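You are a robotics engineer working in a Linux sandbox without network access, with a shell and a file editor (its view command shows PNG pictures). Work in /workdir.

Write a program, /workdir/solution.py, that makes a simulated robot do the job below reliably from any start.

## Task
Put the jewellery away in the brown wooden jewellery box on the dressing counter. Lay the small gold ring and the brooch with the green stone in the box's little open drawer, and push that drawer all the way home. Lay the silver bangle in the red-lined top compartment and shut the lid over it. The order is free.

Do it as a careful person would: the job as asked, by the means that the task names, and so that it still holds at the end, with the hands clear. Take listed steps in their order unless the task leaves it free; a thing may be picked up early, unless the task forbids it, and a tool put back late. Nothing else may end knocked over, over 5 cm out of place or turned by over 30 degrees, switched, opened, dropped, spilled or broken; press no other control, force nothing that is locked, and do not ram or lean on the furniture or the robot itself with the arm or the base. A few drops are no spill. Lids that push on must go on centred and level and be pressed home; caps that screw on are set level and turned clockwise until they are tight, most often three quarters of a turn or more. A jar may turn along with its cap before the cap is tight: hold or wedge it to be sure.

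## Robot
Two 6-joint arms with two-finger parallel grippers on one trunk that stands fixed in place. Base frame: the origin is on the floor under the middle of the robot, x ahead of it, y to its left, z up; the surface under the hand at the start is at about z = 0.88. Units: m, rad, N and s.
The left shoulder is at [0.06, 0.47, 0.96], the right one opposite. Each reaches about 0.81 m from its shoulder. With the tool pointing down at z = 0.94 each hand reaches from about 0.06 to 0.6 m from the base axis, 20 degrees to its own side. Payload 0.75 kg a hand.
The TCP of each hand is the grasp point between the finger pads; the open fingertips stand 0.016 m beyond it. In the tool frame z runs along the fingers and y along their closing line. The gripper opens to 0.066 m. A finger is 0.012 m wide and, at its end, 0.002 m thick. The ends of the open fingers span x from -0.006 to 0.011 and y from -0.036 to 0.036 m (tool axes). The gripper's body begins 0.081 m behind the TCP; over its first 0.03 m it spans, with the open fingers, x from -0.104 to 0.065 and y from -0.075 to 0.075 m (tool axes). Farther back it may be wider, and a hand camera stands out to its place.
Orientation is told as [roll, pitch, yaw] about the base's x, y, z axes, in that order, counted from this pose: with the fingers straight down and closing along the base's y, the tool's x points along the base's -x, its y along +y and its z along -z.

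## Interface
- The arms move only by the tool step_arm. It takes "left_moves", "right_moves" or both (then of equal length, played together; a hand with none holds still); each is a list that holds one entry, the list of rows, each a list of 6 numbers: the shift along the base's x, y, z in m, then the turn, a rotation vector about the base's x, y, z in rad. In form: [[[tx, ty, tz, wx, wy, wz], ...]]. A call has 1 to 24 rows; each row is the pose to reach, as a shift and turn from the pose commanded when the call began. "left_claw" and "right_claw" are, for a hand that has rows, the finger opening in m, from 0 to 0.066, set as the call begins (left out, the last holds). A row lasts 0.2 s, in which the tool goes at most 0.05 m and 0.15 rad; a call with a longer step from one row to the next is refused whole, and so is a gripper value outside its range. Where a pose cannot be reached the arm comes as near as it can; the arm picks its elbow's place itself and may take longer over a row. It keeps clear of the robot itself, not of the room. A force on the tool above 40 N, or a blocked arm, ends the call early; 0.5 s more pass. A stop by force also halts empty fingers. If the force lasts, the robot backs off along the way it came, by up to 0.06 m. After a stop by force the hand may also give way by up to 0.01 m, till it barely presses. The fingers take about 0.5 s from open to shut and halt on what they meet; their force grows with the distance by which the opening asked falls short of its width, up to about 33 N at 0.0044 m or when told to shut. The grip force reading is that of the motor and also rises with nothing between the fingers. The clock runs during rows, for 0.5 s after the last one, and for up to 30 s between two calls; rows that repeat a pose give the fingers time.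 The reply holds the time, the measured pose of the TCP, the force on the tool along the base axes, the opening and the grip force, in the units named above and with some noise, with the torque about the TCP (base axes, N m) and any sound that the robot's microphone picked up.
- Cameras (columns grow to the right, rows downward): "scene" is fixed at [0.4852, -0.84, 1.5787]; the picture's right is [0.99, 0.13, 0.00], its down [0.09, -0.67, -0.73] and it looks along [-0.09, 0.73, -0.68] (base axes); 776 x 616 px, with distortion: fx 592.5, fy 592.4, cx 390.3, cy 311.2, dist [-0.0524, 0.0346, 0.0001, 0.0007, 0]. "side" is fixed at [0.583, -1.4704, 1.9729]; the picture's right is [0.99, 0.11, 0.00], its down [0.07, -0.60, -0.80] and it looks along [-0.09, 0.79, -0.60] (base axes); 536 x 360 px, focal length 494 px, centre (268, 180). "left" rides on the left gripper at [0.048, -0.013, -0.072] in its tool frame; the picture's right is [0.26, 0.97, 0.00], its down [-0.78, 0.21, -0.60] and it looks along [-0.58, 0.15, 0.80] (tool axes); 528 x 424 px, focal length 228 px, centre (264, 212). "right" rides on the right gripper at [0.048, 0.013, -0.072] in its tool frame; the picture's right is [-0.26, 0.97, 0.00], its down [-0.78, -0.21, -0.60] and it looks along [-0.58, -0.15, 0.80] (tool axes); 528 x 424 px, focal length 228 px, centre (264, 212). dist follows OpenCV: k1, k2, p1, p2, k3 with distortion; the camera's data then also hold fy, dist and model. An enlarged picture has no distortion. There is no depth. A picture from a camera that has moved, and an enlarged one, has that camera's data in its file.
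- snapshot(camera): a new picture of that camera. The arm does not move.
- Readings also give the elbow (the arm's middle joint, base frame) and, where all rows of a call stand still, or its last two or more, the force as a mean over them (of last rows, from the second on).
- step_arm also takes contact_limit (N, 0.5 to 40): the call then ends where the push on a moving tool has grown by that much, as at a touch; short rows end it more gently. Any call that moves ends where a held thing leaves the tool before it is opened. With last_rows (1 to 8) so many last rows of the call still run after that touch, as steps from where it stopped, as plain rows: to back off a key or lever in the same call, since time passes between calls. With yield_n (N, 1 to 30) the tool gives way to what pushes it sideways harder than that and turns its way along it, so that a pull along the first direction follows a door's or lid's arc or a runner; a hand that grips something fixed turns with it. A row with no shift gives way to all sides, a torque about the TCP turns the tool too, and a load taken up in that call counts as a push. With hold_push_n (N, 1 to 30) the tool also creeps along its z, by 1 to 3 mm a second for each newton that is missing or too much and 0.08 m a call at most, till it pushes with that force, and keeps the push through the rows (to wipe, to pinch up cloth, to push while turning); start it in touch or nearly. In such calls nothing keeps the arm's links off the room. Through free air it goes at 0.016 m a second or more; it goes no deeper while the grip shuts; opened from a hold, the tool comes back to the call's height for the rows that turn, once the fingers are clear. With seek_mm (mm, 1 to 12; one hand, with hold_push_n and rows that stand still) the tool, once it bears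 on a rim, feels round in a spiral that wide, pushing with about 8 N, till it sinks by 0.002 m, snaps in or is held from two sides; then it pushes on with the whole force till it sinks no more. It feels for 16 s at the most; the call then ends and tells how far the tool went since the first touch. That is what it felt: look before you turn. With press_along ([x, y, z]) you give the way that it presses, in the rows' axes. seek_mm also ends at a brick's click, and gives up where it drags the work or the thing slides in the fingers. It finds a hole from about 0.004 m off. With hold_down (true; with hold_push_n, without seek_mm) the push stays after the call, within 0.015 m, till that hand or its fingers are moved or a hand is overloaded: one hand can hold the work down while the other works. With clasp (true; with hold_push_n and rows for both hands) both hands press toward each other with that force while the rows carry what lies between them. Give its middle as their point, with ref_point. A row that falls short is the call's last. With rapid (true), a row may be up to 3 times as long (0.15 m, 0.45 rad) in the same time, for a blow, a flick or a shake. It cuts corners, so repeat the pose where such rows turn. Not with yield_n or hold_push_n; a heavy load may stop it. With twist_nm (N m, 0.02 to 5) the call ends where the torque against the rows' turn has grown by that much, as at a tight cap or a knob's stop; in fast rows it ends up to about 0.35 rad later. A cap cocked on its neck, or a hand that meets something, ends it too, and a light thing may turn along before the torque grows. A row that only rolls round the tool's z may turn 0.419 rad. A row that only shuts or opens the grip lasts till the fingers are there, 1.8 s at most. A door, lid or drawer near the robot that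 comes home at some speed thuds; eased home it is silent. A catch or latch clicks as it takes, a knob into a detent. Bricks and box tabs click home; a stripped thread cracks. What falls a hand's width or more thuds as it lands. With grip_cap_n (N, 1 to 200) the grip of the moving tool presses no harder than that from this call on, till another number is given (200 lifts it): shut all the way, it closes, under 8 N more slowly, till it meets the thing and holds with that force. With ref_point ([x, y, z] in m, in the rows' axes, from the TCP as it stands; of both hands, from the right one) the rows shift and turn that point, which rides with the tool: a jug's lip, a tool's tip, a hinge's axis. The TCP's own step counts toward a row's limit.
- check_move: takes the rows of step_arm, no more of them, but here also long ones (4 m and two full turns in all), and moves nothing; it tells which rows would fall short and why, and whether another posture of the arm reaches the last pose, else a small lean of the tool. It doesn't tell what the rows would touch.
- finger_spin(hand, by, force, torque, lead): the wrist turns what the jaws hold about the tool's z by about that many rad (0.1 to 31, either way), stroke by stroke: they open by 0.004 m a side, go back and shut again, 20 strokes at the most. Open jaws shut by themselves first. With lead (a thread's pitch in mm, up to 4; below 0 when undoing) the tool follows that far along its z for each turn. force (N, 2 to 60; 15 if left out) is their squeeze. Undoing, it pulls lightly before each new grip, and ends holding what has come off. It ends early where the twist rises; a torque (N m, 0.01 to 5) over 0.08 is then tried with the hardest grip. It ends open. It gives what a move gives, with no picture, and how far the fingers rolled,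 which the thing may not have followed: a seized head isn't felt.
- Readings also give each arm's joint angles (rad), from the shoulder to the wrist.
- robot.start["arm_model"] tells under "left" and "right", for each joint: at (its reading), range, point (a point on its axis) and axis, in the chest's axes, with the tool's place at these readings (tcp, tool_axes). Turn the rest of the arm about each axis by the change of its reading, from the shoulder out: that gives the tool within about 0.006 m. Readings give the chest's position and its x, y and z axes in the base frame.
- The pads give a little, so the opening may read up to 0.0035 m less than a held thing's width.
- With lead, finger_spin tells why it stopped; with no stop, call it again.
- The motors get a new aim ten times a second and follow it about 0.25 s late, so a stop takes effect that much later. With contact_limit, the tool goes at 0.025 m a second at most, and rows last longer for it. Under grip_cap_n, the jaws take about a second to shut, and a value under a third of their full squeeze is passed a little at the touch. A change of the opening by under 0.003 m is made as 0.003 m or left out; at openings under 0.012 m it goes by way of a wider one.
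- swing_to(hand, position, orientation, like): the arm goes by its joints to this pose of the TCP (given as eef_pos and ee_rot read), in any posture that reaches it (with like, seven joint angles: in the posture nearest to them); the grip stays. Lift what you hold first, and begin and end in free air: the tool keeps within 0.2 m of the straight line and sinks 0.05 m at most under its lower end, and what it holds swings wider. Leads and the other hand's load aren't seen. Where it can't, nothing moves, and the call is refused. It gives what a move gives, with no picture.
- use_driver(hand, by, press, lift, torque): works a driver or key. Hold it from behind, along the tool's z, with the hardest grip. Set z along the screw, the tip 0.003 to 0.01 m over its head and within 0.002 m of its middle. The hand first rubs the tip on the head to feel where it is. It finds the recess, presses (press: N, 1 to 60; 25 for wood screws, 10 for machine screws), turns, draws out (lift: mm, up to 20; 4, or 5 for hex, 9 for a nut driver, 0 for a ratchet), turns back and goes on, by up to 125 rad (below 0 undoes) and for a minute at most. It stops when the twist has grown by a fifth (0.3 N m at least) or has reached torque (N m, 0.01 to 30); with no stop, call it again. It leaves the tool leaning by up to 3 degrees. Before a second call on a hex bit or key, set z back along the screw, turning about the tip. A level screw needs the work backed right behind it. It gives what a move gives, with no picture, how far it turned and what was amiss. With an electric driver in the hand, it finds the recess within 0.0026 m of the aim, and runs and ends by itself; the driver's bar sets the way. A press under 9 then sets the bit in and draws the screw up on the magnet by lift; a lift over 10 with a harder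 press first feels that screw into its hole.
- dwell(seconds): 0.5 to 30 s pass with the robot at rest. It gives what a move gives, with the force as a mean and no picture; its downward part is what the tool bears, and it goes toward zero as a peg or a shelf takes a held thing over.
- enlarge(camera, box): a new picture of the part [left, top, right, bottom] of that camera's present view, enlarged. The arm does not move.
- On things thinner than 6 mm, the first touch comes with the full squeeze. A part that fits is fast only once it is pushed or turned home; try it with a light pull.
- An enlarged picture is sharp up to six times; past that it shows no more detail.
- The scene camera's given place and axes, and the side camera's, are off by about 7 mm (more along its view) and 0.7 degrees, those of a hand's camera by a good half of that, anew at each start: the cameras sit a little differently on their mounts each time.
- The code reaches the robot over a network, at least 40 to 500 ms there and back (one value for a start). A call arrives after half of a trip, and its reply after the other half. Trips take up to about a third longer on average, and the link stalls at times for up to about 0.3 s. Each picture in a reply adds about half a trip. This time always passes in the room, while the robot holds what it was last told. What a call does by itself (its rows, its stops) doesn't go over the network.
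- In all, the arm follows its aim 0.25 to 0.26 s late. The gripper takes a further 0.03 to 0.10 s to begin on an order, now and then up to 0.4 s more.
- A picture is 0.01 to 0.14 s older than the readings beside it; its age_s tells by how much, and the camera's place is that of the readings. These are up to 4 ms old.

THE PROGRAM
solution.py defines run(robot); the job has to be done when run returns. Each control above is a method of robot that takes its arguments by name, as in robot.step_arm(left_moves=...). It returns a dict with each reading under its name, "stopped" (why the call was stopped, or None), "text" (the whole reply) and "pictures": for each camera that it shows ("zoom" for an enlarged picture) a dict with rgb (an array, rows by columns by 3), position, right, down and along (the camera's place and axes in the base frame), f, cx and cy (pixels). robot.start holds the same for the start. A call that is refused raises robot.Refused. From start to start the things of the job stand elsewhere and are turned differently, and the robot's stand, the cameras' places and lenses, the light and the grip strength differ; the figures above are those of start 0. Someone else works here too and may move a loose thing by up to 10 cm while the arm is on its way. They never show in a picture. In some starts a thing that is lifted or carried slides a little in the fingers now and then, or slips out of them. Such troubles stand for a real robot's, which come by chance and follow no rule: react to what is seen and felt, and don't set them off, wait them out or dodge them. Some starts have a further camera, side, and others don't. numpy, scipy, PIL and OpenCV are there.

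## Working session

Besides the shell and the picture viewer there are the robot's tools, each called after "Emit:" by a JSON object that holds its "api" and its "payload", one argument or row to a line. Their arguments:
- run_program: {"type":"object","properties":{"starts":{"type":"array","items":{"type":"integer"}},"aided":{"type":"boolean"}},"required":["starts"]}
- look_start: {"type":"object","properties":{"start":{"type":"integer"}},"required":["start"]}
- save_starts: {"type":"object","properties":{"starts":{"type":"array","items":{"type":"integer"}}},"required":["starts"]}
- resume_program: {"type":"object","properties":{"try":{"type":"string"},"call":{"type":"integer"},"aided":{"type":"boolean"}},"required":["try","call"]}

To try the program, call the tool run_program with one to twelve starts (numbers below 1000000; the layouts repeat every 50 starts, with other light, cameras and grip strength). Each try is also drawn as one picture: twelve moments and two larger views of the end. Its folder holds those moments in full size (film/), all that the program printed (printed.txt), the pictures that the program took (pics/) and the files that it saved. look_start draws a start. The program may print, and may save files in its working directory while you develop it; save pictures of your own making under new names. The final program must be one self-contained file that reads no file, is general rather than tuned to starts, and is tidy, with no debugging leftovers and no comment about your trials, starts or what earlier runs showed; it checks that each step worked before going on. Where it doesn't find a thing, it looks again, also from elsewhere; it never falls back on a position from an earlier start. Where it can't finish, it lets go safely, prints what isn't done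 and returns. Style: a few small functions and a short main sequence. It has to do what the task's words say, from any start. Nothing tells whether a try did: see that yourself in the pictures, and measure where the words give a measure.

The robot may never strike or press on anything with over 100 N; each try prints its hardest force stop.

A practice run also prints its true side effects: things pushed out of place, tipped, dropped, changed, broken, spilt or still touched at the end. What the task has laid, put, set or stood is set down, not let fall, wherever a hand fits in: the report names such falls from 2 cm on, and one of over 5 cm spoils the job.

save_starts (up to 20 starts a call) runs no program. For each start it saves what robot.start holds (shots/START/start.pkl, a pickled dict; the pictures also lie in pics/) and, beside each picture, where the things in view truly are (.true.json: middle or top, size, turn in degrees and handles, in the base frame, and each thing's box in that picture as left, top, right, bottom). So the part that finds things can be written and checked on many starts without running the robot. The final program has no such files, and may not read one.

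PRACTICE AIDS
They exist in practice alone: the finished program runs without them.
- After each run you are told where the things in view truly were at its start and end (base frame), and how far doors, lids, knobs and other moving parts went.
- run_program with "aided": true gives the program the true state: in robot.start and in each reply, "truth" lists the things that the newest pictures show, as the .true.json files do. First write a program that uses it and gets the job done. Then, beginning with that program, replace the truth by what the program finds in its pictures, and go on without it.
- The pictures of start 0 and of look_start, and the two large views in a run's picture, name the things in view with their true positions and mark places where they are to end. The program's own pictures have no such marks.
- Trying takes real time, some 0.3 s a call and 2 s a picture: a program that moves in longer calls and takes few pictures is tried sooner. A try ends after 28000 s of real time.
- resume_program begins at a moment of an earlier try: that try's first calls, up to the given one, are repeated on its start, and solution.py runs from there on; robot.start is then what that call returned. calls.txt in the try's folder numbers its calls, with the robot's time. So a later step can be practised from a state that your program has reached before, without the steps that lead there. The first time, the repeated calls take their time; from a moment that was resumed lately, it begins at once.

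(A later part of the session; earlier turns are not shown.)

Emit:
{"api": "run_program", "payload": {
  "starts": [17,20,24,35,34,23,0,1,7,14,15,16],
  "aided": true
}}

```text
start 17: the program ran to its end; ended at 343 s after 174 calls; force stops 0; side effects: none; picture: runs/020_start17/film.png
truly, at the start (base frame, m): ring middle [0.525, -0.395, 0.887], turned 180.0 degrees; jewel box drawer top [0.289, 0.025, 0.891], turned 16.0 degrees; brooch middle [0.502, -0.357, 0.887], turned -160.0 degrees; jewellery box drawer middle [0.29, 0.025, 0.895], slid to 0.06 (shut 0.0, open 0.06); bangle middle [0.51, -0.46, 0.888], turned 180.0 degrees; jewel box top [0.272, 0.087, 0.919], turned 16.0 degrees; jewellery box lid middle [0.259, 0.133, 1.0], turned to 85.0 degrees (shut 0.0, open 85.0); jewellery box middle [0.272, 0.087, 0.914], turned 16.0 degrees; gel brush middle [0.472, -0.18, 0.888], turned -178.0 degrees; wax pot middle [0.515, 0.03, 0.908], turned -90.0 degrees; nail tip card middle [0.518, -0.14, 0.885], turned -90.0 degrees; nail gel pot middle [0.54, -0.235, 0.891], turned 180.0 degrees; wax warmer dial middle [0.572, 0.03, 0.91], turned to 0.0 degrees (shut 0.0, open 120.0); face cloth middle [0.515, 0.22, 0.886], its own corners [[0.562, 0.321, 0.883], [0.56, 0.319, 0.889], [0.553, 0.123, 0.889], [0.558, 0.122, 0.883]], 54% lying open; facial steamer switch middle [0.576, 0.216, 0.915], slid to 0.0 (shut 0.0, open 0.012); wax warmer lid middle [0.662, 0.03, 1.004], turned to -0.0 degrees (shut 0.0, open 105.0)
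truly, at the end (base frame, m): ring middle [0.295, 0.078, 0.894], turned -98.0 degrees; jewel box drawer top [0.273, 0.083, 0.891], turned 16.0 degrees; brooch middle [0.251, 0.061, 0.894], turned -112.0 degrees; jewellery box drawer middle [0.273, 0.082, 0.895], slid to 0.0 (shut 0.0, open 0.06); bangle middle [0.271, 0.09, 0.923], turned -104.0 degrees; jewel box top [0.272, 0.087, 0.919], turned 16.0 degrees; jewellery box lid middle [0.273, 0.084, 0.953], turned to -0.0 degrees (shut 0.0, open 85.0); rinse bowl middle [0.518, -0.645, 0.91], turned 180.0 degrees; heated roller middle [0.52, 0.46, 0.91], turned 180.0 degrees; hair dryer filter grille middle [0.51, 0.762, 0.924], turned to -0.0 degrees (shut 0.0, open 110.0); toothpaste pump pump middle [0.515, -0.827, 1.027], slid to -0.0 (shut 0.0, open 0.012)
truly, parts that move: jewellery box drawer slides from 0 (shut) to 60 (open) mm: 60 at the start, -0 to 60 on the way, 0 at the end; jewellery box lid turns from 0 (shut) to 85 (open) degrees: 85 at the start, -0 to 85 on the way, -0 at the end; wax warmer dial turns from 0 (shut) to 120 (open) degrees: 0 at the start, 0 to 0 on the way, 0 at the end; facial steamer switch slides from 0 (shut) to 12 (open) mm: 0 at the start, 0 to 0 on the way, 0 at the end; wax warmer lid turns from 0 (shut) to 105 (open) degrees: -0 at the start, -0 to -0 on the way, -0 at the end; hair dryer filter grille turns from 0 (shut) to 110 (open) degrees: -0 at the start, -0 to -0 on the way, -0 at the end; ultrasonic start button slides from 0 (shut) to 3 (open) mm: -0 at the start, -0 to -0 on the way, -0 at the end; ultrasonic cleaner lid turns from 0 (shut) to 105 (open) degrees: -0 at the start, -0 to -0 on the way, -0 at the end
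The jewellery is put away.

start 20: the program ran to its end; ended at 815 s after 383 calls; force stops 1, the hardest at 40 N; side effects: none; picture: runs/020_start20/film.png
truly, at the start (base frame, m): ring middle [0.675, -0.195, 0.887], turned 180.0 degrees; jewel box drawer top [0.352, 0.169, 0.891], turned -69.0 degrees; brooch middle [0.652, -0.157, 0.887], turned -160.0 degrees; jewellery box drawer middle [0.352, 0.169, 0.895], slid to 0.06 (shut 0.0, open 0.06); bangle middle [0.66, -0.26, 0.888], turned -180.0 degrees; jewel box top [0.412, 0.192, 0.919], turned -69.0 degrees; jewellery box lid middle [0.457, 0.209, 1.0], turned to 85.0 degrees (shut 0.0, open 85.0); jewellery box middle [0.412, 0.192, 0.914], turned -69.0 degrees; toothpaste pump pump middle [0.665, -0.627, 1.027], slid to -0.0 (shut 0.0, open 0.012); rinse bowl middle [0.668, -0.445, 0.91], turned -180.0 degrees
truly, at the end (base frame, m): ring middle [0.401, 0.19, 0.894], turned 41.0 degrees; brooch middle [0.408, 0.152, 0.894], turned -101.0 degrees; jewellery box drawer middle [0.411, 0.191, 0.895], slid to 0.0 (shut 0.0, open 0.06); bangle middle [0.421, 0.193, 0.923], turned -99.0 degrees; jewel box top [0.415, 0.192, 0.919], turned -70.0 degrees; jewellery box lid middle [0.413, 0.191, 0.953], turned to -0.0 degrees (shut 0.0, open 85.0)
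truly, parts that move: jewellery box drawer slides from 0 (shut) to 60 (open) mm: 60 at the start, -0 to 60 on the way, 0 at the end; jewellery box lid turns from 0 (shut) to 85 (open) degrees: 85 at the start, -0 to 85 on the way, -0 at the end; toothpaste pump pump slides from 0 (shut) to 12 (open) mm: -0 at the start, -0 to -0 on the way, -0 at the end; ultrasonic start button slides from 0 (shut) to 3 (open) mm: -0 at the start, -0 to -0 on the way, -0 at the end; ultrasonic cleaner lid turns from 0 (shut) to 105 (open) degrees: -0 at the start, -0 to -0 on the way, -0 at the end; nail lamp button slides from 0 (shut) to 3 (open) mm: -0 at the start, -0 to -0 on the way, -0 at the end; water flosser dial turns from 0 (shut) to 120 (open) degrees: 0 at the start, 0 to 0 on the way, 0 at the end; wax warmer dial turns from 0 (shut) to 120 (open) degrees: 0 at the start, 0 to 0 on the way, 0 at the end
Trouble: the ring is not where it was.
Trouble: the left arm was stopped: stopped in row 15 (left hand): the held thing left the tool; the commanded pose is now the measured one.
Trouble: the right hand does not see the box where it was.
Trouble: the right hand does not see the box where it was.
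Trouble: the right hand does not see the box where it was.
Trouble: the right hand does not see the box where it was.
Trouble: the right arm was stopped: stopped in row 1 (right hand): the force on the tool passed its limit at 40 N (the readings are from after the stop); the commanded pose is now the measured one.
Trouble: it found no way there; nothing moved.
Not done: shut the drawer.

start 24: the program ran to its end; ended at 387 s after 197 calls; force stops 1, the hardest at 40 N; side effects: none; picture: runs/020_start24/film.png
truly, at the start (base frame, m): ring middle [0.525, -0.395, 0.887], turned 180.0 degrees; jewel box drawer top [0.327, 0.033, 0.891], turned 57.0 degrees; brooch middle [0.502, -0.357, 0.887], turned -160.0 degrees; jewellery box drawer middle [0.327, 0.033, 0.895], slid to 0.06 (shut 0.0, open 0.06); bangle middle [0.51, -0.46, 0.888], turned -180.0 degrees; jewel box top [0.273, 0.068, 0.919], turned 57.0 degrees; jewellery box lid middle [0.233, 0.094, 1.0], turned to 85.0 degrees (shut 0.0, open 85.0); heated roller middle [0.52, 0.46, 0.91], turned -180.0 degrees; gel brush middle [0.472, -0.18, 0.888], turned -178.0 degrees; nail gel pot middle [0.54, -0.235, 0.891], turned 180.0 degrees; nail tip card middle [0.518, -0.14, 0.885], turned -90.0 degrees; heated roller middle [0.623, 0.467, 0.95], turned 180.0 degrees; straightener arm middle [0.585, 0.59, 0.926], turned to -0.0 degrees (shut 0.0, open 8.0); heated roller middle [0.623, 0.415, 0.95], turned 180.0 degrees; jewellery box middle [0.273, 0.068, 0.914], turned 57.0 degrees; heated roller middle [0.623, 0.363, 0.95], turned 180.0 degrees
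truly, at the end (base frame, m): ring middle [0.3, 0.074, 0.894], turned -58.0 degrees; jewel box drawer top [0.276, 0.066, 0.891], turned 57.0 degrees; brooch middle [0.27, 0.036, 0.894], turned -69.0 degrees; jewellery box drawer middle [0.277, 0.066, 0.895], slid to 0.0 (shut 0.0, open 0.06); bangle middle [0.269, 0.066, 0.923], turned -63.0 degrees; jewel box top [0.273, 0.068, 0.919], turned 57.0 degrees; jewellery box lid middle [0.275, 0.067, 0.953], turned to -0.0 degrees (shut 0.0, open 85.0); rinse bowl middle [0.518, -0.645, 0.91], turned -180.0 degrees; toothpaste pump pump middle [0.515, -0.827, 1.027], slid to -0.0 (shut 0.0, open 0.012); hair dryer filter grille middle [0.51, 0.762, 0.924], turned to -0.0 degrees (shut 0.0, open 110.0); heated roller middle [0.52, 0.46, 0.91], turned -180.0 degrees
truly, parts that move: jewellery box drawer slides from 0 (shut) to 60 (open) mm: 60 at the start, -0 to 60 on the way, 0 at the end; jewellery box lid turns from 0 (shut) to 85 (open) degrees: 85 at the start, -0 to 85 on the way, -0 at the end; straightener arm turns from 0 (shut) to 8 (open) degrees: -0 at the start, -0 to -0 on the way, -0 at the end; heated roller set lid turns from 0 (shut) to 95 (open) degrees: -0 at the start, -0 to -0 on the way, -0 at the end; hair dryer filter grille turns from 0 (shut) to 110 (open) degrees: -0 at the start, -0 to -0 on the way, -0 at the end; wax warmer dial turns from 0 (shut) to 120 (open) degrees: 0 at the start, 0 to 0 on the way, 0 at the end; wax warmer lid turns from 0 (shut) to 105 (open) degrees: -0 at the start, -0 to -0 on the way, -0 at the end; ultrasonic start button slides from 0 (shut) to 3 (open) mm: -0 at the start, -0 to -0 on the way, -0 at the end
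Trouble: the right arm was stopped: stopped in row 3 (right hand): the force on the tool passed its limit at 40 N (the readings are from after the stop); the commanded pose is now the measured one.
The jewellery is put away.

start 35: the program ran to its end; ended at 390 s after 188 calls; force stops 0; side effects: none; picture: runs/020_start35/film.png
truly, at the start (base frame, m): ring middle [0.525, -0.345, 0.887], turned 180.0 degrees; jewel box drawer top [0.385, 0.033, 0.891], turned 21.0 degrees; brooch middle [0.502, -0.307, 0.887], turned -160.0 degrees; jewellery box drawer middle [0.385, 0.033, 0.895], slid to 0.06 (shut 0.0, open 0.06); bangle middle [0.51, -0.41, 0.888], turned 180.0 degrees; jewel box top [0.362, 0.093, 0.919], turned 21.0 degrees; jewellery box lid middle [0.345, 0.137, 1.0], turned to 85.0 degrees (shut 0.0, open 85.0); jewellery box middle [0.362, 0.093, 0.914], turned 21.0 degrees; gel brush middle [0.472, -0.13, 0.888], turned -178.0 degrees; wax pot middle [0.515, 0.08, 0.908], turned -90.0 degrees; nail gel pot middle [0.54, -0.185, 0.891], turned 180.0 degrees; nail tip card middle [0.518, -0.09, 0.885], turned -90.0 degrees; nail lamp button middle [0.64, -0.17, 0.969], slid to -0.0 (shut 0.0, open 0.003); wax warmer dial middle [0.572, 0.08, 0.91], turned to 0.0 degrees (shut 0.0, open 120.0); trinket dish middle [0.51, -0.365, 0.887], turned -90.0 degrees; face cloth middle [0.515, 0.27, 0.886], its own corners [[0.562, 0.371, 0.883], [0.56, 0.369, 0.889], [0.553, 0.173, 0.889], [0.558, 0.172, 0.883]], 54% lying open
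truly, at the end (base frame, m): ring middle [0.349, 0.074, 0.894], turned -99.0 degrees; brooch middle [0.391, 0.092, 0.894], turned -112.0 degrees; jewellery box drawer middle [0.364, 0.088, 0.895], slid to 0.0 (shut 0.0, open 0.06); bangle middle [0.337, 0.089, 0.923], turned -33.0 degrees; jewel box top [0.362, 0.093, 0.919], turned 21.0 degrees; jewellery box lid middle [0.363, 0.09, 0.953], turned to -0.0 degrees (shut 0.0, open 85.0); toothpaste pump pump middle [0.515, -0.777, 1.027], slid to -0.0 (shut 0.0, open 0.012); rinse bowl middle [0.518, -0.595, 0.91], turned 180.0 degrees; heated roller middle [0.52, 0.51, 0.91], turned 180.0 degrees; toothpaste pump middle [0.52, -0.78, 0.943], turned -120.0 degrees
truly, parts that move: jewellery box drawer slides from 0 (shut) to 60 (open) mm: 60 at the start, -0 to 60 on the way, 0 at the end; jewellery box lid turns from 0 (shut) to 85 (open) degrees: 85 at the start, -0 to 85 on the way, -0 at the end; nail lamp button slides from 0 (shut) to 3 (open) mm: -0 at the start, -0 to -0 on the way, -0 at the end; wax warmer dial turns from 0 (shut) to 120 (open) degrees: 0 at the start, 0 to 0 on the way, 0 at the end; toothpaste pump pump slides from 0 (shut) to 12 (open) mm: -0 at the start, -0 to -0 on the way, -0 at the end; wax warmer lid turns from 0 (shut) to 105 (open) degrees: -0 at the start, -0 to -0 on the way, -0 at the end; ultrasonic cleaner lid turns from 0 (shut) to 105 (open) degrees: -0 at the start, -0 to -0 on the way, -0 at the end; water flosser dial turns from 0 (shut) to 120 (open) degrees: 0 at the start, 0 to 0 on the way, 0 at the end
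The jewellery is put away.

start 34: the program ran to its end; ended at 439 s after 253 calls; force stops 0; side effects: none; picture: runs/020_start34/film.png
truly, at the start (base frame, m): ring middle [0.525, -0.395, 0.887], turned 180.0 degrees; jewel box drawer top [0.33, 0.104, 0.891], turned -86.0 degrees; brooch middle [0.502, -0.357, 0.887], turned -160.0 degrees; jewellery box drawer middle [0.33, 0.104, 0.895], slid to 0.06 (shut 0.0, open 0.06); bangle middle [0.51, -0.46, 0.888], turned -180.0 degrees; jewel box top [0.394, 0.108, 0.919], turned -86.0 degrees; jewellery box lid middle [0.442, 0.111, 1.0], turned to 85.0 degrees (shut 0.0, open 85.0); jewellery box middle [0.394, 0.108, 0.914], turned -86.0 degrees; wax pot middle [0.515, 0.03, 0.908], turned -90.0 degrees; gel brush middle [0.472, -0.18, 0.888], turned -178.0 degrees; nail tip card middle [0.518, -0.14, 0.885], turned -90.0 degrees; face cloth middle [0.514, 0.22, 0.886], its own corners [[0.561, 0.321, 0.883], [0.56, 0.32, 0.889], [0.552, 0.123, 0.889], [0.558, 0.122, 0.883]], 54% lying open; wax warmer dial middle [0.572, 0.03, 0.91], turned to 0.0 degrees (shut 0.0, open 120.0); nail gel pot middle [0.54, -0.235, 0.891], turned 180.0 degrees; facial steamer switch middle [0.576, 0.216, 0.915], slid to 0.0 (shut 0.0, open 0.012); wax warmer lid middle [0.662, 0.03, 1.004], turned to -0.0 degrees (shut 0.0, open 105.0)
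truly, at the end (base frame, m): ring middle [0.376, 0.121, 0.894], turned -140.0 degrees; jewel box drawer top [0.39, 0.108, 0.891], turned -86.0 degrees; brooch middle [0.379, 0.079, 0.894], turned -107.0 degrees; jewellery box drawer middle [0.389, 0.107, 0.895], slid to 0.0004 (shut 0.0, open 0.06); bangle middle [0.396, 0.108, 0.923], turned -100.0 degrees; jewel box top [0.394, 0.108, 0.919], turned -86.0 degrees; jewellery box lid middle [0.391, 0.108, 0.953], turned to -0.0 degrees (shut 0.0, open 85.0); rinse bowl middle [0.518, -0.645, 0.91], turned -180.0 degrees; hair dryer filter grille middle [0.51, 0.762, 0.924], turned to -0.0 degrees (shut 0.0, open 110.0); toothpaste pump pump middle [0.515, -0.827, 1.027], slid to -0.0 (shut 0.0, open 0.012); heated roller middle [0.52, 0.46, 0.91], turned -180.0 degrees; trinket dish middle [0.508, -0.421, 0.887], turned -89.0 degrees
truly, parts that move: jewellery box drawer slides from 0 (shut) to 60 (open) mm: 60 at the start, 0.4 to 60 on the way, 0.4 at the end; jewellery box lid turns from 0 (shut) to 85 (open) degrees: 85 at the start, -0 to 85 on the way, -0 at the end; wax warmer dial turns from 0 (shut) to 120 (open) degrees: 0 at the start, 0 to 0 on the way, 0 at the end; facial steamer switch slides from 0 (shut) to 12 (open) mm: 0 at the start, 0 to 0 on the way, 0 at the end; wax warmer lid turns from 0 (shut) to 105 (open) degrees: -0 at the start, -0 to -0 on the way, -0 at the end; hair dryer filter grille turns from 0 (shut) to 110 (open) degrees: -0 at the start, -0 to -0 on the way, -0 at the end; toothpaste pump pump slides from 0 (shut) to 12 (open) mm: -0 at the start, -0 to -0 on the way, -0 at the end; ultrasonic start button slides from 0 (shut) to 3 (open) mm: -0 at the start, -0 to -0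 on the way, -0 at the end
The jewellery is put away.

start 23: the program ran to its end; ended at 465 s after 291 calls; force stops 0; side effects: none; picture: runs/020_start23/film.png
truly, at the start (base frame, m): ring middle [0.575, -0.195, 0.887], turned 180.0 degrees; jewel box drawer top [0.341, 0.232, 0.891], turned 157.0 degrees; brooch middle [0.552, -0.157, 0.887], turned -160.0 degrees; jewellery box drawer middle [0.341, 0.233, 0.895], slid to 0.06 (shut 0.0, open 0.06); bangle middle [0.56, -0.26, 0.888], turned -180.0 degrees; jewel box top [0.316, 0.173, 0.919], turned 157.0 degrees; jewellery box lid middle [0.298, 0.129, 1.0], turned to 85.0 degrees (shut 0.0, open 85.0); jewellery box middle [0.316, 0.173, 0.914], turned 157.0 degrees; toothpaste pump pump middle [0.565, -0.627, 1.027], slid to -0.0 (shut 0.0, open 0.012); rinse bowl middle [0.568, -0.445, 0.91], turned -180.0 degrees; wax pot middle [0.565, 0.23, 0.908], turned -90.0 degrees; toothpaste pump middle [0.57, -0.63, 0.943], turned -120.0 degrees; night guard middle [0.582, -0.555, 0.885], turned -100.0 degrees; gel brush middle [0.522, 0.02, 0.888], turned -178.0 degrees; wax warmer dial middle [0.622, 0.23, 0.91], turned to 0.0 degrees (shut 0.0, open 120.0); nail tip card middle [0.568, 0.06, 0.885], turned -90.0 degrees
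truly, at the end (base frame, m): ring middle [0.3, 0.19, 0.894], turned -148.0 degrees; jewel box drawer top [0.318, 0.176, 0.891], turned 157.0 degrees; brooch middle [0.347, 0.173, 0.894], turned -100.0 degrees; jewellery box drawer middle [0.318, 0.177, 0.895], slid to 0.0 (shut 0.0, open 0.06); bangle middle [0.339, 0.16, 0.923], turned -178.0 degrees; jewel box top [0.316, 0.173, 0.919], turned 157.0 degrees; jewellery box lid middle [0.317, 0.176, 0.953], turned to -0.0 degrees (shut 0.0, open 85.0); toothpaste pump pump middle [0.565, -0.627, 1.027], slid to -0.0 (shut 0.0, open 0.012)
truly, parts that move: jewellery box drawer slides from 0 (shut) to 60 (open) mm: 60 at the start, -0 to 60 on the way, 0 at the end; jewellery box lid turns from 0 (shut) to 85 (open) degrees: 85 at the start, -0 to 85 on the way, -0 at the end; toothpaste pump pump slides from 0 (shut) to 12 (open) mm: -0 at the start, -0 to -0 on the way, -0 at the end; wax warmer dial turns from 0 (shut) to 120 (open) degrees: 0 at the start, 0 to 0 on the way, 0 at the end; wax warmer lid turns from 0 (shut) to 105 (open) degrees: -0 at the start, -0 to -0 on the way, -0 at the end; nail lamp button slides from 0 (shut) to 3 (open) mm: -0 at the start, -0 to -0 on the way, -0 at the end; ultrasonic start button slides from 0 (shut) to 3 (open) mm: -0 at the start, -0 to -0 on the way, -0 at the end; ultrasonic cleaner lid turns from 0 (shut) to 105 (open) degrees: -0 at the start, -0 to -0 on the way, -0 at the end
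The jewellery is put away.

start 0: the program ran to its end; ended at 324 s after 185 calls; force stops 0; side effects: none; picture: runs/020_start0/film.png
truly, at the start (base frame, m): ring middle [0.575, -0.395, 0.887], turned 180.0 degrees; jewel box drawer top [0.35, -0.015, 0.891], turned -46.0 degrees; brooch middle [0.552, -0.357, 0.887], turned -160.0 degrees; jewellery box drawer middle [0.35, -0.015, 0.895], slid to 0.06 (shut 0.0, open 0.06); bangle middle [0.56, -0.46, 0.888], turned 180.0 degrees; jewel box top [0.396, 0.03, 0.919], turned -46.0 degrees; jewellery box lid middle [0.43, 0.063, 1.0], turned to 85.0 degrees (shut 0.0, open 85.0); gel brush middle [0.522, -0.18, 0.888], turned -178.0 degrees; heated roller middle [0.57, 0.46, 0.91], turned 180.0 degrees; jewellery box middle [0.396, 0.03, 0.914], turned -46.0 degrees; nail tip card middle [0.568, -0.14, 0.885], turned -90.0 degrees; nail gel pot middle [0.59, -0.235, 0.891], turned 180.0 degrees; heated roller set switch middle [0.624, 0.451, 0.9], slid to -0.0 (shut 0.0, open 0.012); straightener arm middle [0.635, 0.59, 0.926], turned to -0.0 degrees (shut 0.0, open 8.0); heated roller middle [0.673, 0.467, 0.95], turned 180.0 degrees; heated roller middle [0.673, 0.415, 0.95], turned 180.0 degrees
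truly, at the end (base frame, m): ring middle [0.408, 0.002, 0.894], turned -146.0 degrees; brooch middle [0.364, 0.038, 0.894], turned -173.0 degrees; jewellery box drawer middle [0.393, 0.027, 0.895], slid to 0.0 (shut 0.0, open 0.06); bangle middle [0.421, 0.011, 0.923], turned -136.0 degrees; jewel box top [0.397, 0.03, 0.919], turned -46.0 degrees; jewellery box lid middle [0.394, 0.028, 0.953], turned to -0.0 degrees (shut 0.0, open 85.0)
truly, parts that move: jewellery box drawer slides from 0 (shut) to 60 (open) mm: 60 at the start, -0 to 60 on the way, 0 at the end; jewellery box lid turns from 0 (shut) to 85 (open) degrees: 85 at the start, -0 to 85 on the way, -0 at the end; heated roller set switch slides from 0 (shut) to 12 (open) mm: -0 at the start, -0 to -0 on the way, -0 at the end; straightener arm turns from 0 (shut) to 8 (open) degrees: -0 at the start, -0 to -0 on the way, -0 at the end; heated roller set lid turns from 0 (shut) to 95 (open) degrees: -0 at the start, -0 to -0 on the way, -0 at the end; wax warmer dial turns from 0 (shut) to 120 (open) degrees: 0 at the start, 0 to 0 on the way, 0 at the end; nail lamp button slides from 0 (shut) to 3 (open) mm: -0 at the start, -0 to -0 on the way, -0 at the end; wax warmer lid turns from 0 (shut) to 105 (open) degrees: -0 at the start, -0 to -0 on the way, -0 at the end
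The jewellery is put away.

start 1: the program ran to its end; ended at 521 s after 294 calls; force stops 0; side effects: none; picture: runs/020_start1/film.png
truly, at the start (base frame, m): ring middle [0.575, -0.195, 0.887], turned 180.0 degrees; jewel box drawer top [0.298, 0.21, 0.891], turned -107.0 degrees; brooch middle [0.552, -0.157, 0.887], turned -160.0 degrees; jewellery box drawer middle [0.297, 0.21, 0.895], slid to 0.06 (shut 0.0, open 0.06); bangle middle [0.56, -0.26, 0.888], turned -180.0 degrees; jewel box top [0.359, 0.191, 0.919], turned -107.0 degrees; jewellery box lid middle [0.405, 0.177, 1.0], turned to 85.0 degrees (shut 0.0, open 85.0); jewellery box middle [0.359, 0.191, 0.914], turned -107.0 degrees; toothpaste pump pump middle [0.565, -0.627, 1.027], slid to -0.0 (shut 0.0, open 0.012); rinse bowl middle [0.568, -0.445, 0.91], turned -180.0 degrees; wax pot middle [0.565, 0.23, 0.908], turned -90.0 degrees; toothpaste pump middle [0.57, -0.63, 0.943], turned -120.0 degrees; night guard middle [0.582, -0.555, 0.885], turned -100.0 degrees; gel brush middle [0.522, 0.02, 0.888], turned -178.0 degrees; nail tip card middle [0.568, 0.06, 0.885], turned -90.0 degrees; face cloth middle [0.564, 0.42, 0.886], its own corners [[0.611, 0.521, 0.883], [0.61, 0.52, 0.889], [0.602, 0.323, 0.889], [0.608, 0.322, 0.883]], 54% lying open
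truly, at the end (base frame, m): ring middle [0.34, 0.218, 0.894], turned -128.0 degrees; jewel box drawer top [0.357, 0.192, 0.891], turned -107.0 degrees; brooch middle [0.34, 0.168, 0.894], turned -129.0 degrees; jewellery box drawer middle [0.356, 0.192, 0.895], slid to 0.0 (shut 0.0, open 0.06); bangle middle [0.355, 0.167, 0.923], turned -168.0 degrees; jewel box top [0.36, 0.191, 0.919], turned -107.0 degrees; jewellery box lid middle [0.358, 0.191, 0.953], turned to -0.0 degrees (shut 0.0, open 85.0); toothpaste pump pump middle [0.565, -0.627, 1.027], slid to -0.0 (shut 0.0, open 0.012); toothpaste pump middle [0.57, -0.63, 0.943], turned -120.0 degrees
truly, parts that move: jewellery box drawer slides from 0 (shut) to 60 (open) mm: 60 at the start, -0 to 60 on the way, 0 at the end; jewellery box lid turns from 0 (shut) to 85 (open) degrees: 85 at the start, -0 to 85 on the way, -0 at the end; toothpaste pump pump slides from 0 (shut) to 12 (open) mm: -0 at the start, -0 to -0 on the way, -0 at the end; wax warmer dial turns from 0 (shut) to 120 (open) degrees: 0 at the start, 0 to 0 on the way, 0 at the end; ultrasonic start button slides from 0 (shut) to 3 (open) mm: -0 at the start, -0 to -0 on the way, -0 at the end; ultrasonic cleaner lid turns from 0 (shut) to 105 (open) degrees: -0 at the start, -0 to -0 on the way, -0 at the end; nail lamp button slides from 0 (shut) to 3 (open) mm: -0 at the start, -0 to -0 on the way, -0 at the end; water flosser dial turns from 0 (shut) to 120 (open) degrees: 0 at the start, 0 to 0 on the way, 0 at the end
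Trouble: the brooch is not where it was.
The jewellery is put away.

start 7: the program ran to its end; ended at 496 s after 270 calls; force stops 0; side effects: none; picture: runs/020_start7/film.png
truly, at the start (base frame, m): ring middle [0.525, -0.245, 0.887], turned 180.0 degrees; jewel box drawer top [0.371, 0.172, 0.891], turned 106.0 degrees; brooch middle [0.502, -0.207, 0.887], turned -160.0 degrees; jewellery box drawer middle [0.372, 0.172, 0.895], slid to 0.06 (shut 0.0, open 0.06); bangle middle [0.51, -0.31, 0.888], turned -180.0 degrees; jewel box top [0.31, 0.154, 0.919], turned 106.0 degrees; jewellery box lid middle [0.264, 0.141, 1.0], turned to 85.0 degrees (shut 0.0, open 85.0); jewellery box middle [0.31, 0.154, 0.914], turned 106.0 degrees; toothpaste pump pump middle [0.515, -0.677, 1.027], slid to -0.0 (shut 0.0, open 0.012); rinse bowl middle [0.518, -0.495, 0.91], turned -180.0 degrees; wax pot middle [0.515, 0.18, 0.908], turned -90.0 degrees; toothpaste pump middle [0.52, -0.68, 0.943], turned -120.0 degrees; gel brush middle [0.472, -0.03, 0.888], turned -178.0 degrees; night guard middle [0.532, -0.605, 0.885], turned -100.0 degrees; nail tip card middle [0.518, 0.01, 0.885], turned -90.0 degrees; wax warmer dial middle [0.572, 0.18, 0.91], turned to 0.0 degrees (shut 0.0, open 120.0)
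truly, at the end (base frame, m): ring middle [0.324, 0.18, 0.894], turned -98.0 degrees; jewel box drawer top [0.314, 0.155, 0.891], turned 106.0 degrees; brooch middle [0.337, 0.133, 0.894], turned -147.0 degrees; jewellery box drawer middle [0.314, 0.156, 0.895], slid to 0.0 (shut 0.0, open 0.06); bangle middle [0.314, 0.128, 0.923], turned -137.0 degrees; jewel box top [0.31, 0.154, 0.919], turned 106.0 degrees; jewellery box lid middle [0.313, 0.155, 0.953], turned to -0.0 degrees (shut 0.0, open 85.0); toothpaste pump pump middle [0.515, -0.677, 1.027], slid to -0.0 (shut 0.0, open 0.012); heated roller middle [0.52, 0.61, 0.91], turned -180.0 degrees; toothpaste pump middle [0.52, -0.68, 0.943], turned -120.0 degrees; rinse bowl middle [0.518, -0.495, 0.91], turned -180.0 degrees; night guard middle [0.532, -0.605, 0.885], turned -100.0 degrees
truly, parts that move: jewellery box drawer slides from 0 (shut) to 60 (open) mm: 60 at the start, -0 to 60 on the way, 0 at the end; jewellery box lid turns from 0 (shut) to 85 (open) degrees: 85 at the start, -0 to 85 on the way, -0 at the end; toothpaste pump pump slides from 0 (shut) to 12 (open) mm: -0 at the start, -0 to -0 on the way, -0 at the end; wax warmer dial turns from 0 (shut) to 120 (open) degrees: 0 at the start, 0 to 0 on the way, 0 at the end; wax warmer lid turns from 0 (shut) to 105 (open) degrees: -0 at the start, -0 to -0 on the way, -0 at the end; ultrasonic cleaner lid turns from 0 (shut) to 105 (open) degrees: -0 at the start, -0 to -0 on the way, -0 at the end; nail lamp button slides from 0 (shut) to 3 (open) mm: -0 at the start, -0 to -0 on the way, -0 at the end; ultrasonic start button slides from 0 (shut) to 3 (open) mm: -0 at the start, -0 to -0 on the way, -0 at the end
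The jewellery is put away.

start 14: the program ran to its end; ended at 310 s after 176 calls; force stops 0; side effects: none; picture: runs/020_start14/film.png
truly, at the start (base frame, m): ring middle [0.525, -0.295, 0.887], turned 180.0 degrees; jewel box drawer top [0.297, -0.049, 0.891], turned -61.0 degrees; brooch middle [0.502, -0.257, 0.887], turned -160.0 degrees; jewellery box drawer middle [0.297, -0.049, 0.895], slid to 0.06 (shut 0.0, open 0.06); bangle middle [0.51, -0.36, 0.888], turned -180.0 degrees; jewel box top [0.353, -0.017, 0.919], turned -60.0 degrees; jewellery box lid middle [0.395, 0.007, 1.0], turned to 85.0 degrees (shut 0.0, open 85.0); trinket dish middle [0.51, -0.315, 0.887], turned -90.0 degrees; heated roller middle [0.52, 0.56, 0.91], turned -180.0 degrees; ultrasonic start button middle [0.584, -0.335, 0.918], slid to -0.0 (shut 0.0, open 0.003); ultrasonic cleaner lid middle [0.656, -0.315, 0.993], turned to -0.0 degrees (shut 0.0, open 105.0); gel brush middle [0.472, -0.08, 0.888], turned -178.0 degrees; face cloth middle [0.514, 0.32, 0.886], its own corners [[0.561, 0.421, 0.883], [0.56, 0.42, 0.889], [0.552, 0.223, 0.889], [0.558, 0.222, 0.883]], 54% lying open; nail gel pot middle [0.54, -0.135, 0.891], turned 180.0 degrees; jewellery box middle [0.353, -0.017, 0.914], turned -60.0 degrees; heated roller middle [0.623, 0.463, 0.95], turned 180.0 degrees
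truly, at the end (base frame, m): ring middle [0.334, -0.003, 0.894], turned -125.0 degrees; jewel box drawer top [0.35, -0.018, 0.891], turned -61.0 degrees; brooch middle [0.347, -0.051, 0.894], turned -175.0 degrees; jewellery box drawer middle [0.35, -0.018, 0.895], slid to 0.0 (shut 0.0, open 0.06); bangle middle [0.368, -0.037, 0.923], turned -155.0 degrees; jewel box top [0.354, -0.016, 0.919], turned -61.0 degrees; jewellery box lid middle [0.351, -0.018, 0.953], turned to -0.0 degrees (shut 0.0, open 85.0); rinse bowl middle [0.518, -0.545, 0.91], turned -180.0 degrees; heated roller middle [0.52, 0.56, 0.91], turned -180.0 degrees
truly, parts that move: jewellery box drawer slides from 0 (shut) to 60 (open) mm: 60 at the start, -0 to 60 on the way, 0 at the end; jewellery box lid turns from 0 (shut) to 85 (open) degrees: 85 at the start, -0 to 85 on the way, -0 at the end; ultrasonic start button slides from 0 (shut) to 3 (open) mm: -0 at the start, -0 to -0 on the way, -0 at the end; ultrasonic cleaner lid turns from 0 (shut) to 105 (open) degrees: -0 at the start, -0 to -0 on the way, -0 at the end; heated roller set switch slides from 0 (shut) to 12 (open) mm: -0 at the start, -0 to -0 on the way, -0 at the end; facial steamer switch slides from 0 (shut) to 12 (open) mm: 0 at the start, 0 to 0 on the way, 0 at the end; heated roller set lid turns from 0 (shut) to 95 (open) degrees: -0 at the start, -0 to -0 on the way, -0 at the end; nail lamp button slides from 0 (shut) to 3 (open) mm: -0 at the start, -0 to -0 on the way, -0 at the end
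The jewellery is put away.

start 15: the program ran to its end; ended at 488 s after 288 calls; force stops 0; side effects: none; picture: runs/020_start15/film.png
truly, at the start (base frame, m): ring middle [0.525, -0.295, 0.887], turned 180.0 degrees; jewel box drawer top [0.289, 0.097, 0.891], turned -180.0 degrees; brooch middle [0.502, -0.257, 0.887], turned -160.0 degrees; jewellery box drawer middle [0.289, 0.097, 0.895], slid to 0.06 (shut 0.0, open 0.06); bangle middle [0.51, -0.36, 0.888], turned 180.0 degrees; jewel box top [0.289, 0.033, 0.919], turned -180.0 degrees; jewellery box lid middle [0.289, -0.015, 1.0], turned to 85.0 degrees (shut 0.0, open 85.0); toothpaste pump pump middle [0.515, -0.727, 1.027], slid to -0.0 (shut 0.0, open 0.012); heated roller middle [0.52, 0.56, 0.91], turned 180.0 degrees; toothpaste pump middle [0.52, -0.73, 0.943], turned -120.0 degrees; face cloth middle [0.515, 0.32, 0.886], its own corners [[0.562, 0.421, 0.883], [0.56, 0.419, 0.889], [0.553, 0.223, 0.889], [0.558, 0.222, 0.883]], 54% lying open; heated roller middle [0.623, 0.463, 0.95], turned 180.0 degrees; heated roller set switch middle [0.574, 0.551, 0.9], slid to -0.0 (shut 0.0, open 0.012); heated roller middle [0.623, 0.515, 0.95], turned 180.0 degrees; rinse bowl middle [0.518, -0.545, 0.91], turned 180.0 degrees; heated roller middle [0.623, 0.567, 0.95], turned 180.0 degrees
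truly, at the end (base frame, m): ring middle [0.269, 0.053, 0.894], turned -156.0 degrees; brooch middle [0.317, 0.052, 0.894], turned -127.0 degrees; jewellery box drawer middle [0.289, 0.038, 0.895], slid to 0.0 (shut 0.0, open 0.06); bangle middle [0.315, 0.031, 0.923], turned 161.0 degrees; jewel box top [0.289, 0.033, 0.919], turned -180.0 degrees; jewellery box lid middle [0.289, 0.036, 0.953], turned to -0.0 degrees (shut 0.0, open 85.0); toothpaste pump pump middle [0.515, -0.727, 1.027], slid to -0.0 (shut 0.0, open 0.012); rinse bowl middle [0.518, -0.545, 0.91], turned 180.0 degrees; toothpaste pump middle [0.52, -0.73, 0.943], turned -120.0 degrees; night guard middle [0.532, -0.656, 0.885], turned -100.0 degrees
truly, parts that move: jewellery box drawer slides from 0 (shut) to 60 (open) mm: 60 at the start, 0 to 60 on the way, 0 at the end; jewellery box lid turns from 0 (shut) to 85 (open) degrees: 85 at the start, -0 to 85 on the way, -0 at the end; toothpaste pump pump slides from 0 (shut) to 12 (open) mm: -0 at the start, -0 to -0 on the way, -0 at the end; heated roller set switch slides from 0 (shut) to 12 (open) mm: -0 at the start, -0 to -0 on the way, -0 at the end; heated roller set lid turns from 0 (shut) to 95 (open) degrees: -0 at the start, -0 to -0 on the way, -0 at the end; wax warmer dial turns from 0 (shut) to 120 (open) degrees: 0 at the start, 0 to 0 on the way, 0 at the end; wax warmer lid turns from 0 (shut) to 105 (open) degrees: -0 at the start, -0 to -0 on the way, -0 at the end; nail lamp button slides from 0 (shut) to 3 (open) mm: -0 at the start, -0 to -0 on the way, -0 at the end
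Trouble: the bangle is not where it was.
The jewellery is put away.

start 16: the program ran to its end; ended at 414 s after 233 calls; force stops 0; side effects: none; picture: runs/020_start16/film.png
truly, at the start (base frame, m): ring middle [0.525, -0.345, 0.887], turned 180.0 degrees; jewel box drawer top [0.328, 0.008, 0.891], turned 176.0 degrees; brooch middle [0.502, -0.307, 0.887], turned -160.0 degrees; jewellery box drawer middle [0.328, 0.008, 0.895], slid to 0.06 (shut 0.0, open 0.06); bangle middle [0.51, -0.41, 0.888], turned -180.0 degrees; jewel box top [0.323, -0.056, 0.919], turned 176.0 degrees; jewellery box lid middle [0.319, -0.104, 1.0], turned to 85.0 degrees (shut 0.0, open 85.0); jewellery box middle [0.323, -0.056, 0.914], turned 176.0 degrees; heated roller middle [0.52, 0.51, 0.91], turned -180.0 degrees; gel brush middle [0.472, -0.13, 0.888], turned -178.0 degrees; nail gel pot middle [0.54, -0.185, 0.891], turned 180.0 degrees; heated roller set switch middle [0.574, 0.501, 0.9], slid to -0.0 (shut 0.0, open 0.012); trinket dish middle [0.51, -0.365, 0.887], turned -90.0 degrees; heated roller middle [0.623, 0.465, 0.95], turned 180.0 degrees; heated roller middle [0.623, 0.517, 0.95], turned 180.0 degrees; nail tip card middle [0.518, -0.09, 0.885], turned -90.0 degrees
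truly, at the end (base frame, m): ring middle [0.304, -0.038, 0.894], turned -130.0 degrees; brooch middle [0.353, -0.043, 0.894], turned -126.0 degrees; jewellery box drawer middle [0.325, -0.052, 0.895], slid to 0.0 (shut 0.0, open 0.06); bangle middle [0.3, -0.058, 0.923], turned 116.0 degrees; jewel box top [0.324, -0.056, 0.919], turned 176.0 degrees; jewellery box lid middle [0.324, -0.053, 0.953], turned to -0.0 degrees (shut 0.0, open 85.0); toothpaste pump pump middle [0.515, -0.777, 1.027], slid to -0.0 (shut 0.0, open 0.012); rinse bowl middle [0.518, -0.595, 0.91], turned -180.0 degrees; heated roller middle [0.52, 0.51, 0.91], turned -180.0 degrees; toothpaste pump middle [0.52, -0.78, 0.943], turned -120.0 degrees
truly, parts that move: jewellery box drawer slides from 0 (shut) to 60 (open) mm: 60 at the start, -0 to 60 on the way, 0 at the end; jewellery box lid turns from 0 (shut) to 85 (open) degrees: 85 at the start, -0 to 85 on the way, -0 at the end; heated roller set switch slides from 0 (shut) to 12 (open) mm: -0 at the start, -0 to -0 on the way, -0 at the end; heated roller set lid turns from 0 (shut) to 95 (open) degrees: -0 at the start, -0 to -0 on the way, -0 at the end; straightener arm turns from 0 (shut) to 8 (open) degrees: -0 at the start, -0 to -0 on the way, -0 at the end; toothpaste pump pump slides from 0 (shut) to 12 (open) mm: -0 at the start, -0 to -0 on the way, -0 at the end; wax warmer dial turns from 0 (shut) to 120 (open) degrees: 0 at the start, 0 to 0 on the way, 0 at the end; wax warmer lid turns from 0 (shut) to 105 (open) degrees: -0 at the start, -0 to -0 on the way, -0 at the end
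The jewellery is put away.
```

```bash
cd /workdir; grep -c HEARD runs/020_*/trace.txt; grep HEARD runs/020_*/trace.txt | cut -c1-120 | head -30; grep -v ' mv ' runs/020_start20/trace.txt | tail -60 | cut -c1-200
```

```text
runs/020_start0/trace.txt:1
runs/020_start1/trace.txt:1
runs/020_start14/trace.txt:1
runs/020_start15/trace.txt:2
runs/020_start16/trace.txt:1
runs/020_start17/trace.txt:0
runs/020_start20/trace.txt:1
runs/020_start23/trace.txt:1
runs/020_start24/trace.txt:1
runs/020_start34/trace.txt:0
runs/020_start35/trace.txt:1
runs/020_start7/trace.txt:0
runs/020_start0/trace.txt: 55 107.7 HEARD heard: thud
runs/020_start1/trace.txt: 90 160.6 HEARD heard: thud
runs/020_start14/trace.txt: 49  91.6 HEARD heard: thud
runs/020_start15/trace.txt:101 204.9 HEARD heard: thud
runs/020_start15/trace.txt:277 466.2 HEARD heard: thud
runs/020_start16/trace.txt: 51  99.6 HEARD heard: thud
runs/020_start20/trace.txt: 80 132.3 HEARD heard: thud
runs/020_start23/trace.txt: 90 159.8 HEARD heard: thud
runs/020_start24/trace.txt: 54 107.3 HEARD heard: thud
runs/020_start35/trace.txt: 61 140.9 HEARD heard: thud
226 368.8 TROUBLE in send the left arm was stopped: stopped in row 15 (left hand): the held thing left the tool; the commanded pose is now the measured one
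230 373.9 survey [403.4 178.3] yaw 201.5 drawer 58.9 lid 0.0 [0.94, 0.94, 0.75, 0.75, 0.19, 0.16, 0.69, 0.69, 0.22, 0.16, 0.69, 0.69, 0.26, 0.18, 0.72, 0.72, 0.31, 0.2, 0.95, 0.95, 0.47, 0.47] T [412.
233 386.3   see_box l [0.69, 0.61, 0.06, 0.48, 0.07, 0.5, 0.09, 0.53, 0.13, 0.69, 0.22, 0.78, 0.6, 0.1, 0.45, 0.11, 0.44, 0.11, 0.56, 0.12, 0.78, 0.12] dtip [-0.9 -4.5  7.1] [403.5 178.6] yaw 201.3 dr
236 398.7   see_box l [0.69, 0.58, 0.05, 0.48, 0.07, 0.52, 0.1, 0.51, 0.13, 0.69, 0.22, 0.75, 0.58, 0.1, 0.56, 0.09, 0.57, 0.09, 0.7, 0.09, 0.75, 0.09] dtip [-0.5 -1.1 -0.7] [403.6 178.5] yaw 201.3 dr
236 398.7   cand ring [(0.5, [331, 155, 891])] T [342. 168. 894.]
237 398.7   sight ring [0.1 0.1 0. ] [(0.99, [331, 155, 894])] T [342. 168. 894.] tilt 180 
237 398.7   height 2.9 -> 1.9 moved [-0.1  0.2 -1. ]
237 398.7   sight ring [0.3 0.4 0. ] [(0.99, [331, 155, 894])] T [342. 168. 894.] tilt 180 
240 410.6   see_box l [0.72, 0.61, 0.06, 0.52, 0.07, 0.58, 0.1, 0.54, 0.12, 0.71, 0.22] dtip [ 0.1 -0.7  0.4] [403.6 178.6] yaw 201.2 drawer 60.0 lid 0.1 T [412. 192.] 201.0 0.06 -0.0
241 417.4   cost look there 2.6
244 423.4   see_box r [0.73, 0.83, 0.1, 0.63, 0.15, 0.59, 0.11, 0.57, 0.17, 0.72, 0.22] dtip [-12.8  -9.   10.4] [403.8 178.8] yaw 201.2 drawer 60.0 lid 0.1 T [412. 192.] 201.0 0.06 -0.0
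245 437.2 HOLD left [ 0.   0.  77.5] (yaw -79 roll 0 pitch 0)
246 438.7     grip 0.0 15.3
252 446.9   touch off 7.3
253 449.9 DRAWER right 0.025 [63.5  0.  20. ] (yaw -90 roll 15 pitch 37) (yaw -90 roll 15 pitch 37)
254 451.3     grip 0.0 14.5
256 460.3 TROUBLE in see_box the right hand does not see the box where it was
263 478.8 survey [403.7 178.2] yaw 201.4 drawer 59.2 lid 0.0 [0.93, 0.93, 0.75, 0.75, 0.19, 0.16, 0.68, 0.68, 0.22, 0.16, 0.67, 0.68, 0.25, 0.17, 0.73, 0.73, 0.31, 0.17, 0.92, 0.92, 0.46, 0.46] T [412
266 489.0   see_box l [0.72, 0.58, 0.06, 0.51, 0.07, 0.55, 0.1, 0.59, 0.13, 0.72, 0.22] dtip [ 0.  -0.7  0.3] [403.7 178.4] yaw 201.3 drawer 60.0 lid 0.1 T [412. 192.] 201.0 0.06 -0.0
267 495.5 HOLD left [ 0.   0.  77.5] (yaw -79 roll 0 pitch 0)
268 501.6     grip 0.0 14.6
274 509.8   touch off 7.4
275 512.7 DRAWER right 0.025 [63.5  0.  20. ] (yaw -90 roll 15 pitch 37) (yaw -90 roll 15 pitch 37)
276 513.7     grip 0.0 14.8
278 521.9 TROUBLE in see_box the right hand does not see the box where it was
285 536.2 survey [403.8 178.2] yaw 201.5 drawer 59.2 lid 0.0 [0.94, 0.93, 0.76, 0.76, 0.19, 0.16, 0.69, 0.69, 0.22, 0.16, 0.67, 0.67, 0.25, 0.17, 0.72, 0.72, 0.31, 0.17, 0.93, 0.93, 0.46, 0.46] T [412
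288 549.0   see_box l [0.71, 0.68, 0.06, 0.52, 0.08, 0.53, 0.09, 0.57, 0.15, 0.71, 0.22] dtip [-1.2 -4.4  7.4] [403.9 178.4] yaw 201.3 drawer 60.0 lid 0.1 T [412. 192.] 201.0 0.06 -0.0
289 556.8   cost look there 2.6
292 563.8   see_box r [0.74, 0.86, 0.1, 0.89, 0.16, 0.6, 0.11, 0.58, 0.18, 0.74, 0.23] dtip [-13.1  -8.6  10.7] [404.1 178.6] yaw 201.4 drawer 60.0 lid 0.3 T [412. 192.] 201.0 0.06 -0.0
293 578.4 HOLD left [ 0.   0.  77.5] (yaw -79 roll 0 pitch 0)
294 579.8     grip 0.0 15.7
299 587.1   touch off 8.7
300 590.1 DRAWER right 0.025 [63.5  0.  20. ] (yaw -90 roll 15 pitch 37) (yaw -90 roll 15 pitch 37)
301 591.4     grip 0.0 16.3
303 599.9 TROUBLE in see_box the right hand does not see the box where it was
310 619.0 survey [403.9 178.1] yaw 201.4 drawer 59.3 lid 0.0 [0.93, 0.93, 0.75, 0.75, 0.19, 0.17, 0.68, 0.68, 0.21, 0.16, 0.67, 0.67, 0.25, 0.17, 0.71, 0.71, 0.31, 0.17, 0.93, 0.93, 0.46, 0.46] T [412
313 630.7   see_box l [0.71, 0.57, 0.06, 0.51, 0.07, 0.5, 0.1, 0.5, 0.14, 0.7, 0.22] dtip [-0.4 -1.3 -0.8] [404.  178.2] yaw 201.3 drawer 60.0 lid 0.1 T [412. 192.] 201.0 0.06 -0.0
314 639.8 HOLD left [ 0.   0.  77.5] (yaw -79 roll 0 pitch 0)
315 649.3     grip 0.0 14.9
321 657.4   touch off 8.1
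322 660.4 DRAWER right 0.025 [63.5  0.  20. ] (yaw -90 roll 15 pitch 37) (yaw -90 roll 15 pitch 37)
323 661.4     grip 0.0 16.3
325 670.8   see_box r [0.47, 0.35, 0.35] dtip [ 4.4 -4.1  0.1] [403.6 178.8] yaw 201.2 drawer 60.0 lid 0.1 T [412. 192.] 201.0 0.06 -0.0
329 678.6 DRAWER right 0 [63.5  0.  20. ] (yaw -90 roll 22 pitch 38) (yaw -90 roll 22 pitch 38)
330 679.6     grip 0.0 17.2
332 681.6 TROUBLE in see_box the right hand does not see the box where it was
339 700.6 survey [403.  178.1] yaw 201.4 drawer 32.5 lid 0.0 [0.72, 0.72, 0.79, 0.79, 0.21, 0.14, 0.74, 0.73, 0.26, 0.14, 0.94, 0.94, 0.38, 0.38, 0.67, 0.67, 0.28, 0.12, 0.63, 0.63, 0.25, 0.1] T [412.
342 713.5   see_box l [0.69, 0.55, 0.06, 0.62, 0.07, 0.69, 0.17, 0.7, 0.15, 0.5, 0.14, 0.78, 0.67, 0.07, 0.61, 0.07, 0.78, 0.07, 0.8, 0.07, 0.57, 0.07] dtip [ 0.5 -3.6  5.3] [403.1 178.3] yaw 201.3 dr
343 726.0   cost look there 2.6
346 733.5   see_box r [0.79, 0.82, 0.1, 0.67, 0.16, 0.78, 0.16, 0.6, 0.16, 0.6, 0.17] dtip [-13.7  -8.7  10.5] [403.3 178.5] yaw 201.4 drawer 36.1 lid 0.2 T [412. 192.] 201.0 0.0355 -0.0
347 750.7 HOLD left [ 0.   0.  77.5] (yaw -80 roll 0 pitch 0)
348 752.1     grip 0.0 16.2
354 760.4   touch off 6.7
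355 763.4 DRAWER right 0.025 [63.5  0.  20. ] (yaw -90 roll 15 pitch 37) (yaw -90 roll 15 pitch 37)
356 764.8     grip 0.0 14.6
358 774.0   see_box r [0.68, 0.3, 0.31] dtip [-1.  -5.  -3.1] [403.5 179.5] yaw 201.5 drawer 35.7 lid 0.2 T [413. 192.] 201.0 0.0355 -0.0
362 780.4 DRAWER right 0 [63.5  0.  20. ] (yaw -90 roll 22 pitch 38) (yaw -90 roll 22 pitch 38)
363 781.4     grip 0.0 14.9
365 783.4   see_box r [0.6, 0.34, 0.35] dtip [-0.4  1.2  0.8] [403.5 179. ] yaw 201.7 drawer 25.7 lid 0.3 T [413. 191.] 201.0 0.0293 -0.0
377 797.4 TROUBLE in send the right arm was stopped: stopped in row 1 (right hand): the force on the tool passed its limit at 40 N (the readings are from after the stop); the commanded pose is now the
```

```bash
cd /workdir; grep -B14 -A8 TROUBLE runs/020_start24/trace.txt | cut -c1-200
```

```text
124 217.3 took [ 3.8  0.  -2.9] 0.0222
124 217.3   cost lay the ring down 2.6
124 217.3 LAY right [340.8  30.6 891. ] local [80. 20. 11.] (yaw 150 roll -8 pitch -15) askew 11
126 225.6     mv r 29 tip [337.7  33.2 946.4] e [ 0.6  0.2 -3.1] F [-20. -29.  -7.] bear -14.6 bend 0.42
127 225.6   sight ring [-0.9 -0.7  0. ] [(0.85, [-1, -1, 0])] T [350.  42. 947.] tilt 10 
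127 225.6   see_box r [0.78] dtip [-0.   0.1  0.1] [262.4  56. ] yaw 327.8 drawer 60.0 lid 0.0 T [273.  69.] 327.0 0.06 -0.0
128 227.6     mv r 1 tip [337.2  33.9 926. ] e [ 1.2  0.6 -8.4] F [22. 32.  4.] bear -2.6 bend 0.49
129 228.5     mv r 1 tip [335.8  33.  930.5] e [-0.2 -0.3 -3.9] F [20. 31.  5.] bear -2.4 bend 0.53
130 229.4     mv r 1 tip [336.2  33.1 933.9] e [ 0.2 -0.2 -0.5] F [ 2.  4. -6.] bear -13.3 bend 0.53
131 229.4   sight ring [0.6 0.1 0. ] [(0.71, [1, 0, 0])] T [349.  42. 934.] tilt 11 
131 229.4   see_box r [0.86] dtip [-0.  -0.1 -0. ] [262.4  56. ] yaw 327.9 drawer 60.0 lid 0.0 T [273.  69.] 327.0 0.06 -0.0
132 231.6     mv r 1 tip [336.   32.4 912.2] e [-0.6 -0.7 -0.3] F [ 7. 10.  7.] bear -0.8 bend 0.60
133 232.5     mv r 1 tip [336.9  33.1 903.8] e [0.3 0.  3.3] F [6. 8. 6.] bear -1.8 bend 0.62
135 235.6     mv r 1 tip [337.4  33.5 961.1] e [0.3 0.7 2.7] F [-20. -29.  -9.] bear -15.0 bend 0.38
136 237.1 TROUBLE in send the right arm was stopped: stopped in row 3 (right hand): the force on the tool passed its limit at 40 N (the readings are from after the stop); the commanded pose is now the
138 240.1     mv r 1 tip [321.3  -6.  920.9] e [0.6 0.7 3.9] F [-16. -26.  -6.] bear -14.7 bend 0.30
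140 247.7     mv r 48 tip [ 154.9 -599.3 1093.4] e [-1.1  3.3  7.4] F [ 6. -4.  9.] bear -23.2 bend 1.84
141 247.7 survey [262.   56.5] yaw 327.3 drawer 60.0 lid 0.0 [0.97, 0.0, 0.8, 0.0, 0.18, 0.02, 0.8, 0.0, 0.21, 0.02, 0.74, 0.0, 0.23, 0.01, 0.64, 0.0, 0.36, 0.02, 0.97, 0.0, 0.39, 0.03] T [273.  69.] 
142 259.3     mv l 36 tip [ 330.7   51.1 1078.3] e [0.1 0.8 4.9] F [-16.  17. -12.] bear -15.2 bend 0.74
144 260.5   see_box l [0.89, 0.53, 0.04, 0.68, 0.07, 0.59, 0.08, 0.65, 0.11, 0.89, 0.17] dtip [-0.7 -0.3 -0.1] [262.2  56.5] yaw 327.8 drawer 60.0 lid 0.0 T [273.  69.] 327.0 0.06 -0.0
144 260.5   cand ring [(0.45, [343, 29, 891]), (0.06, [381, 57, 891])] T [350.  42. 894.]
145 260.5   sight ring [-0.6 -0.1  0. ] [(1.0, [343, 29, 894])] T [350.  42. 894.] tilt 0 
145 260.5   height 2.0 -> 1.2 moved [-0.2  0.2 -0.8]
```

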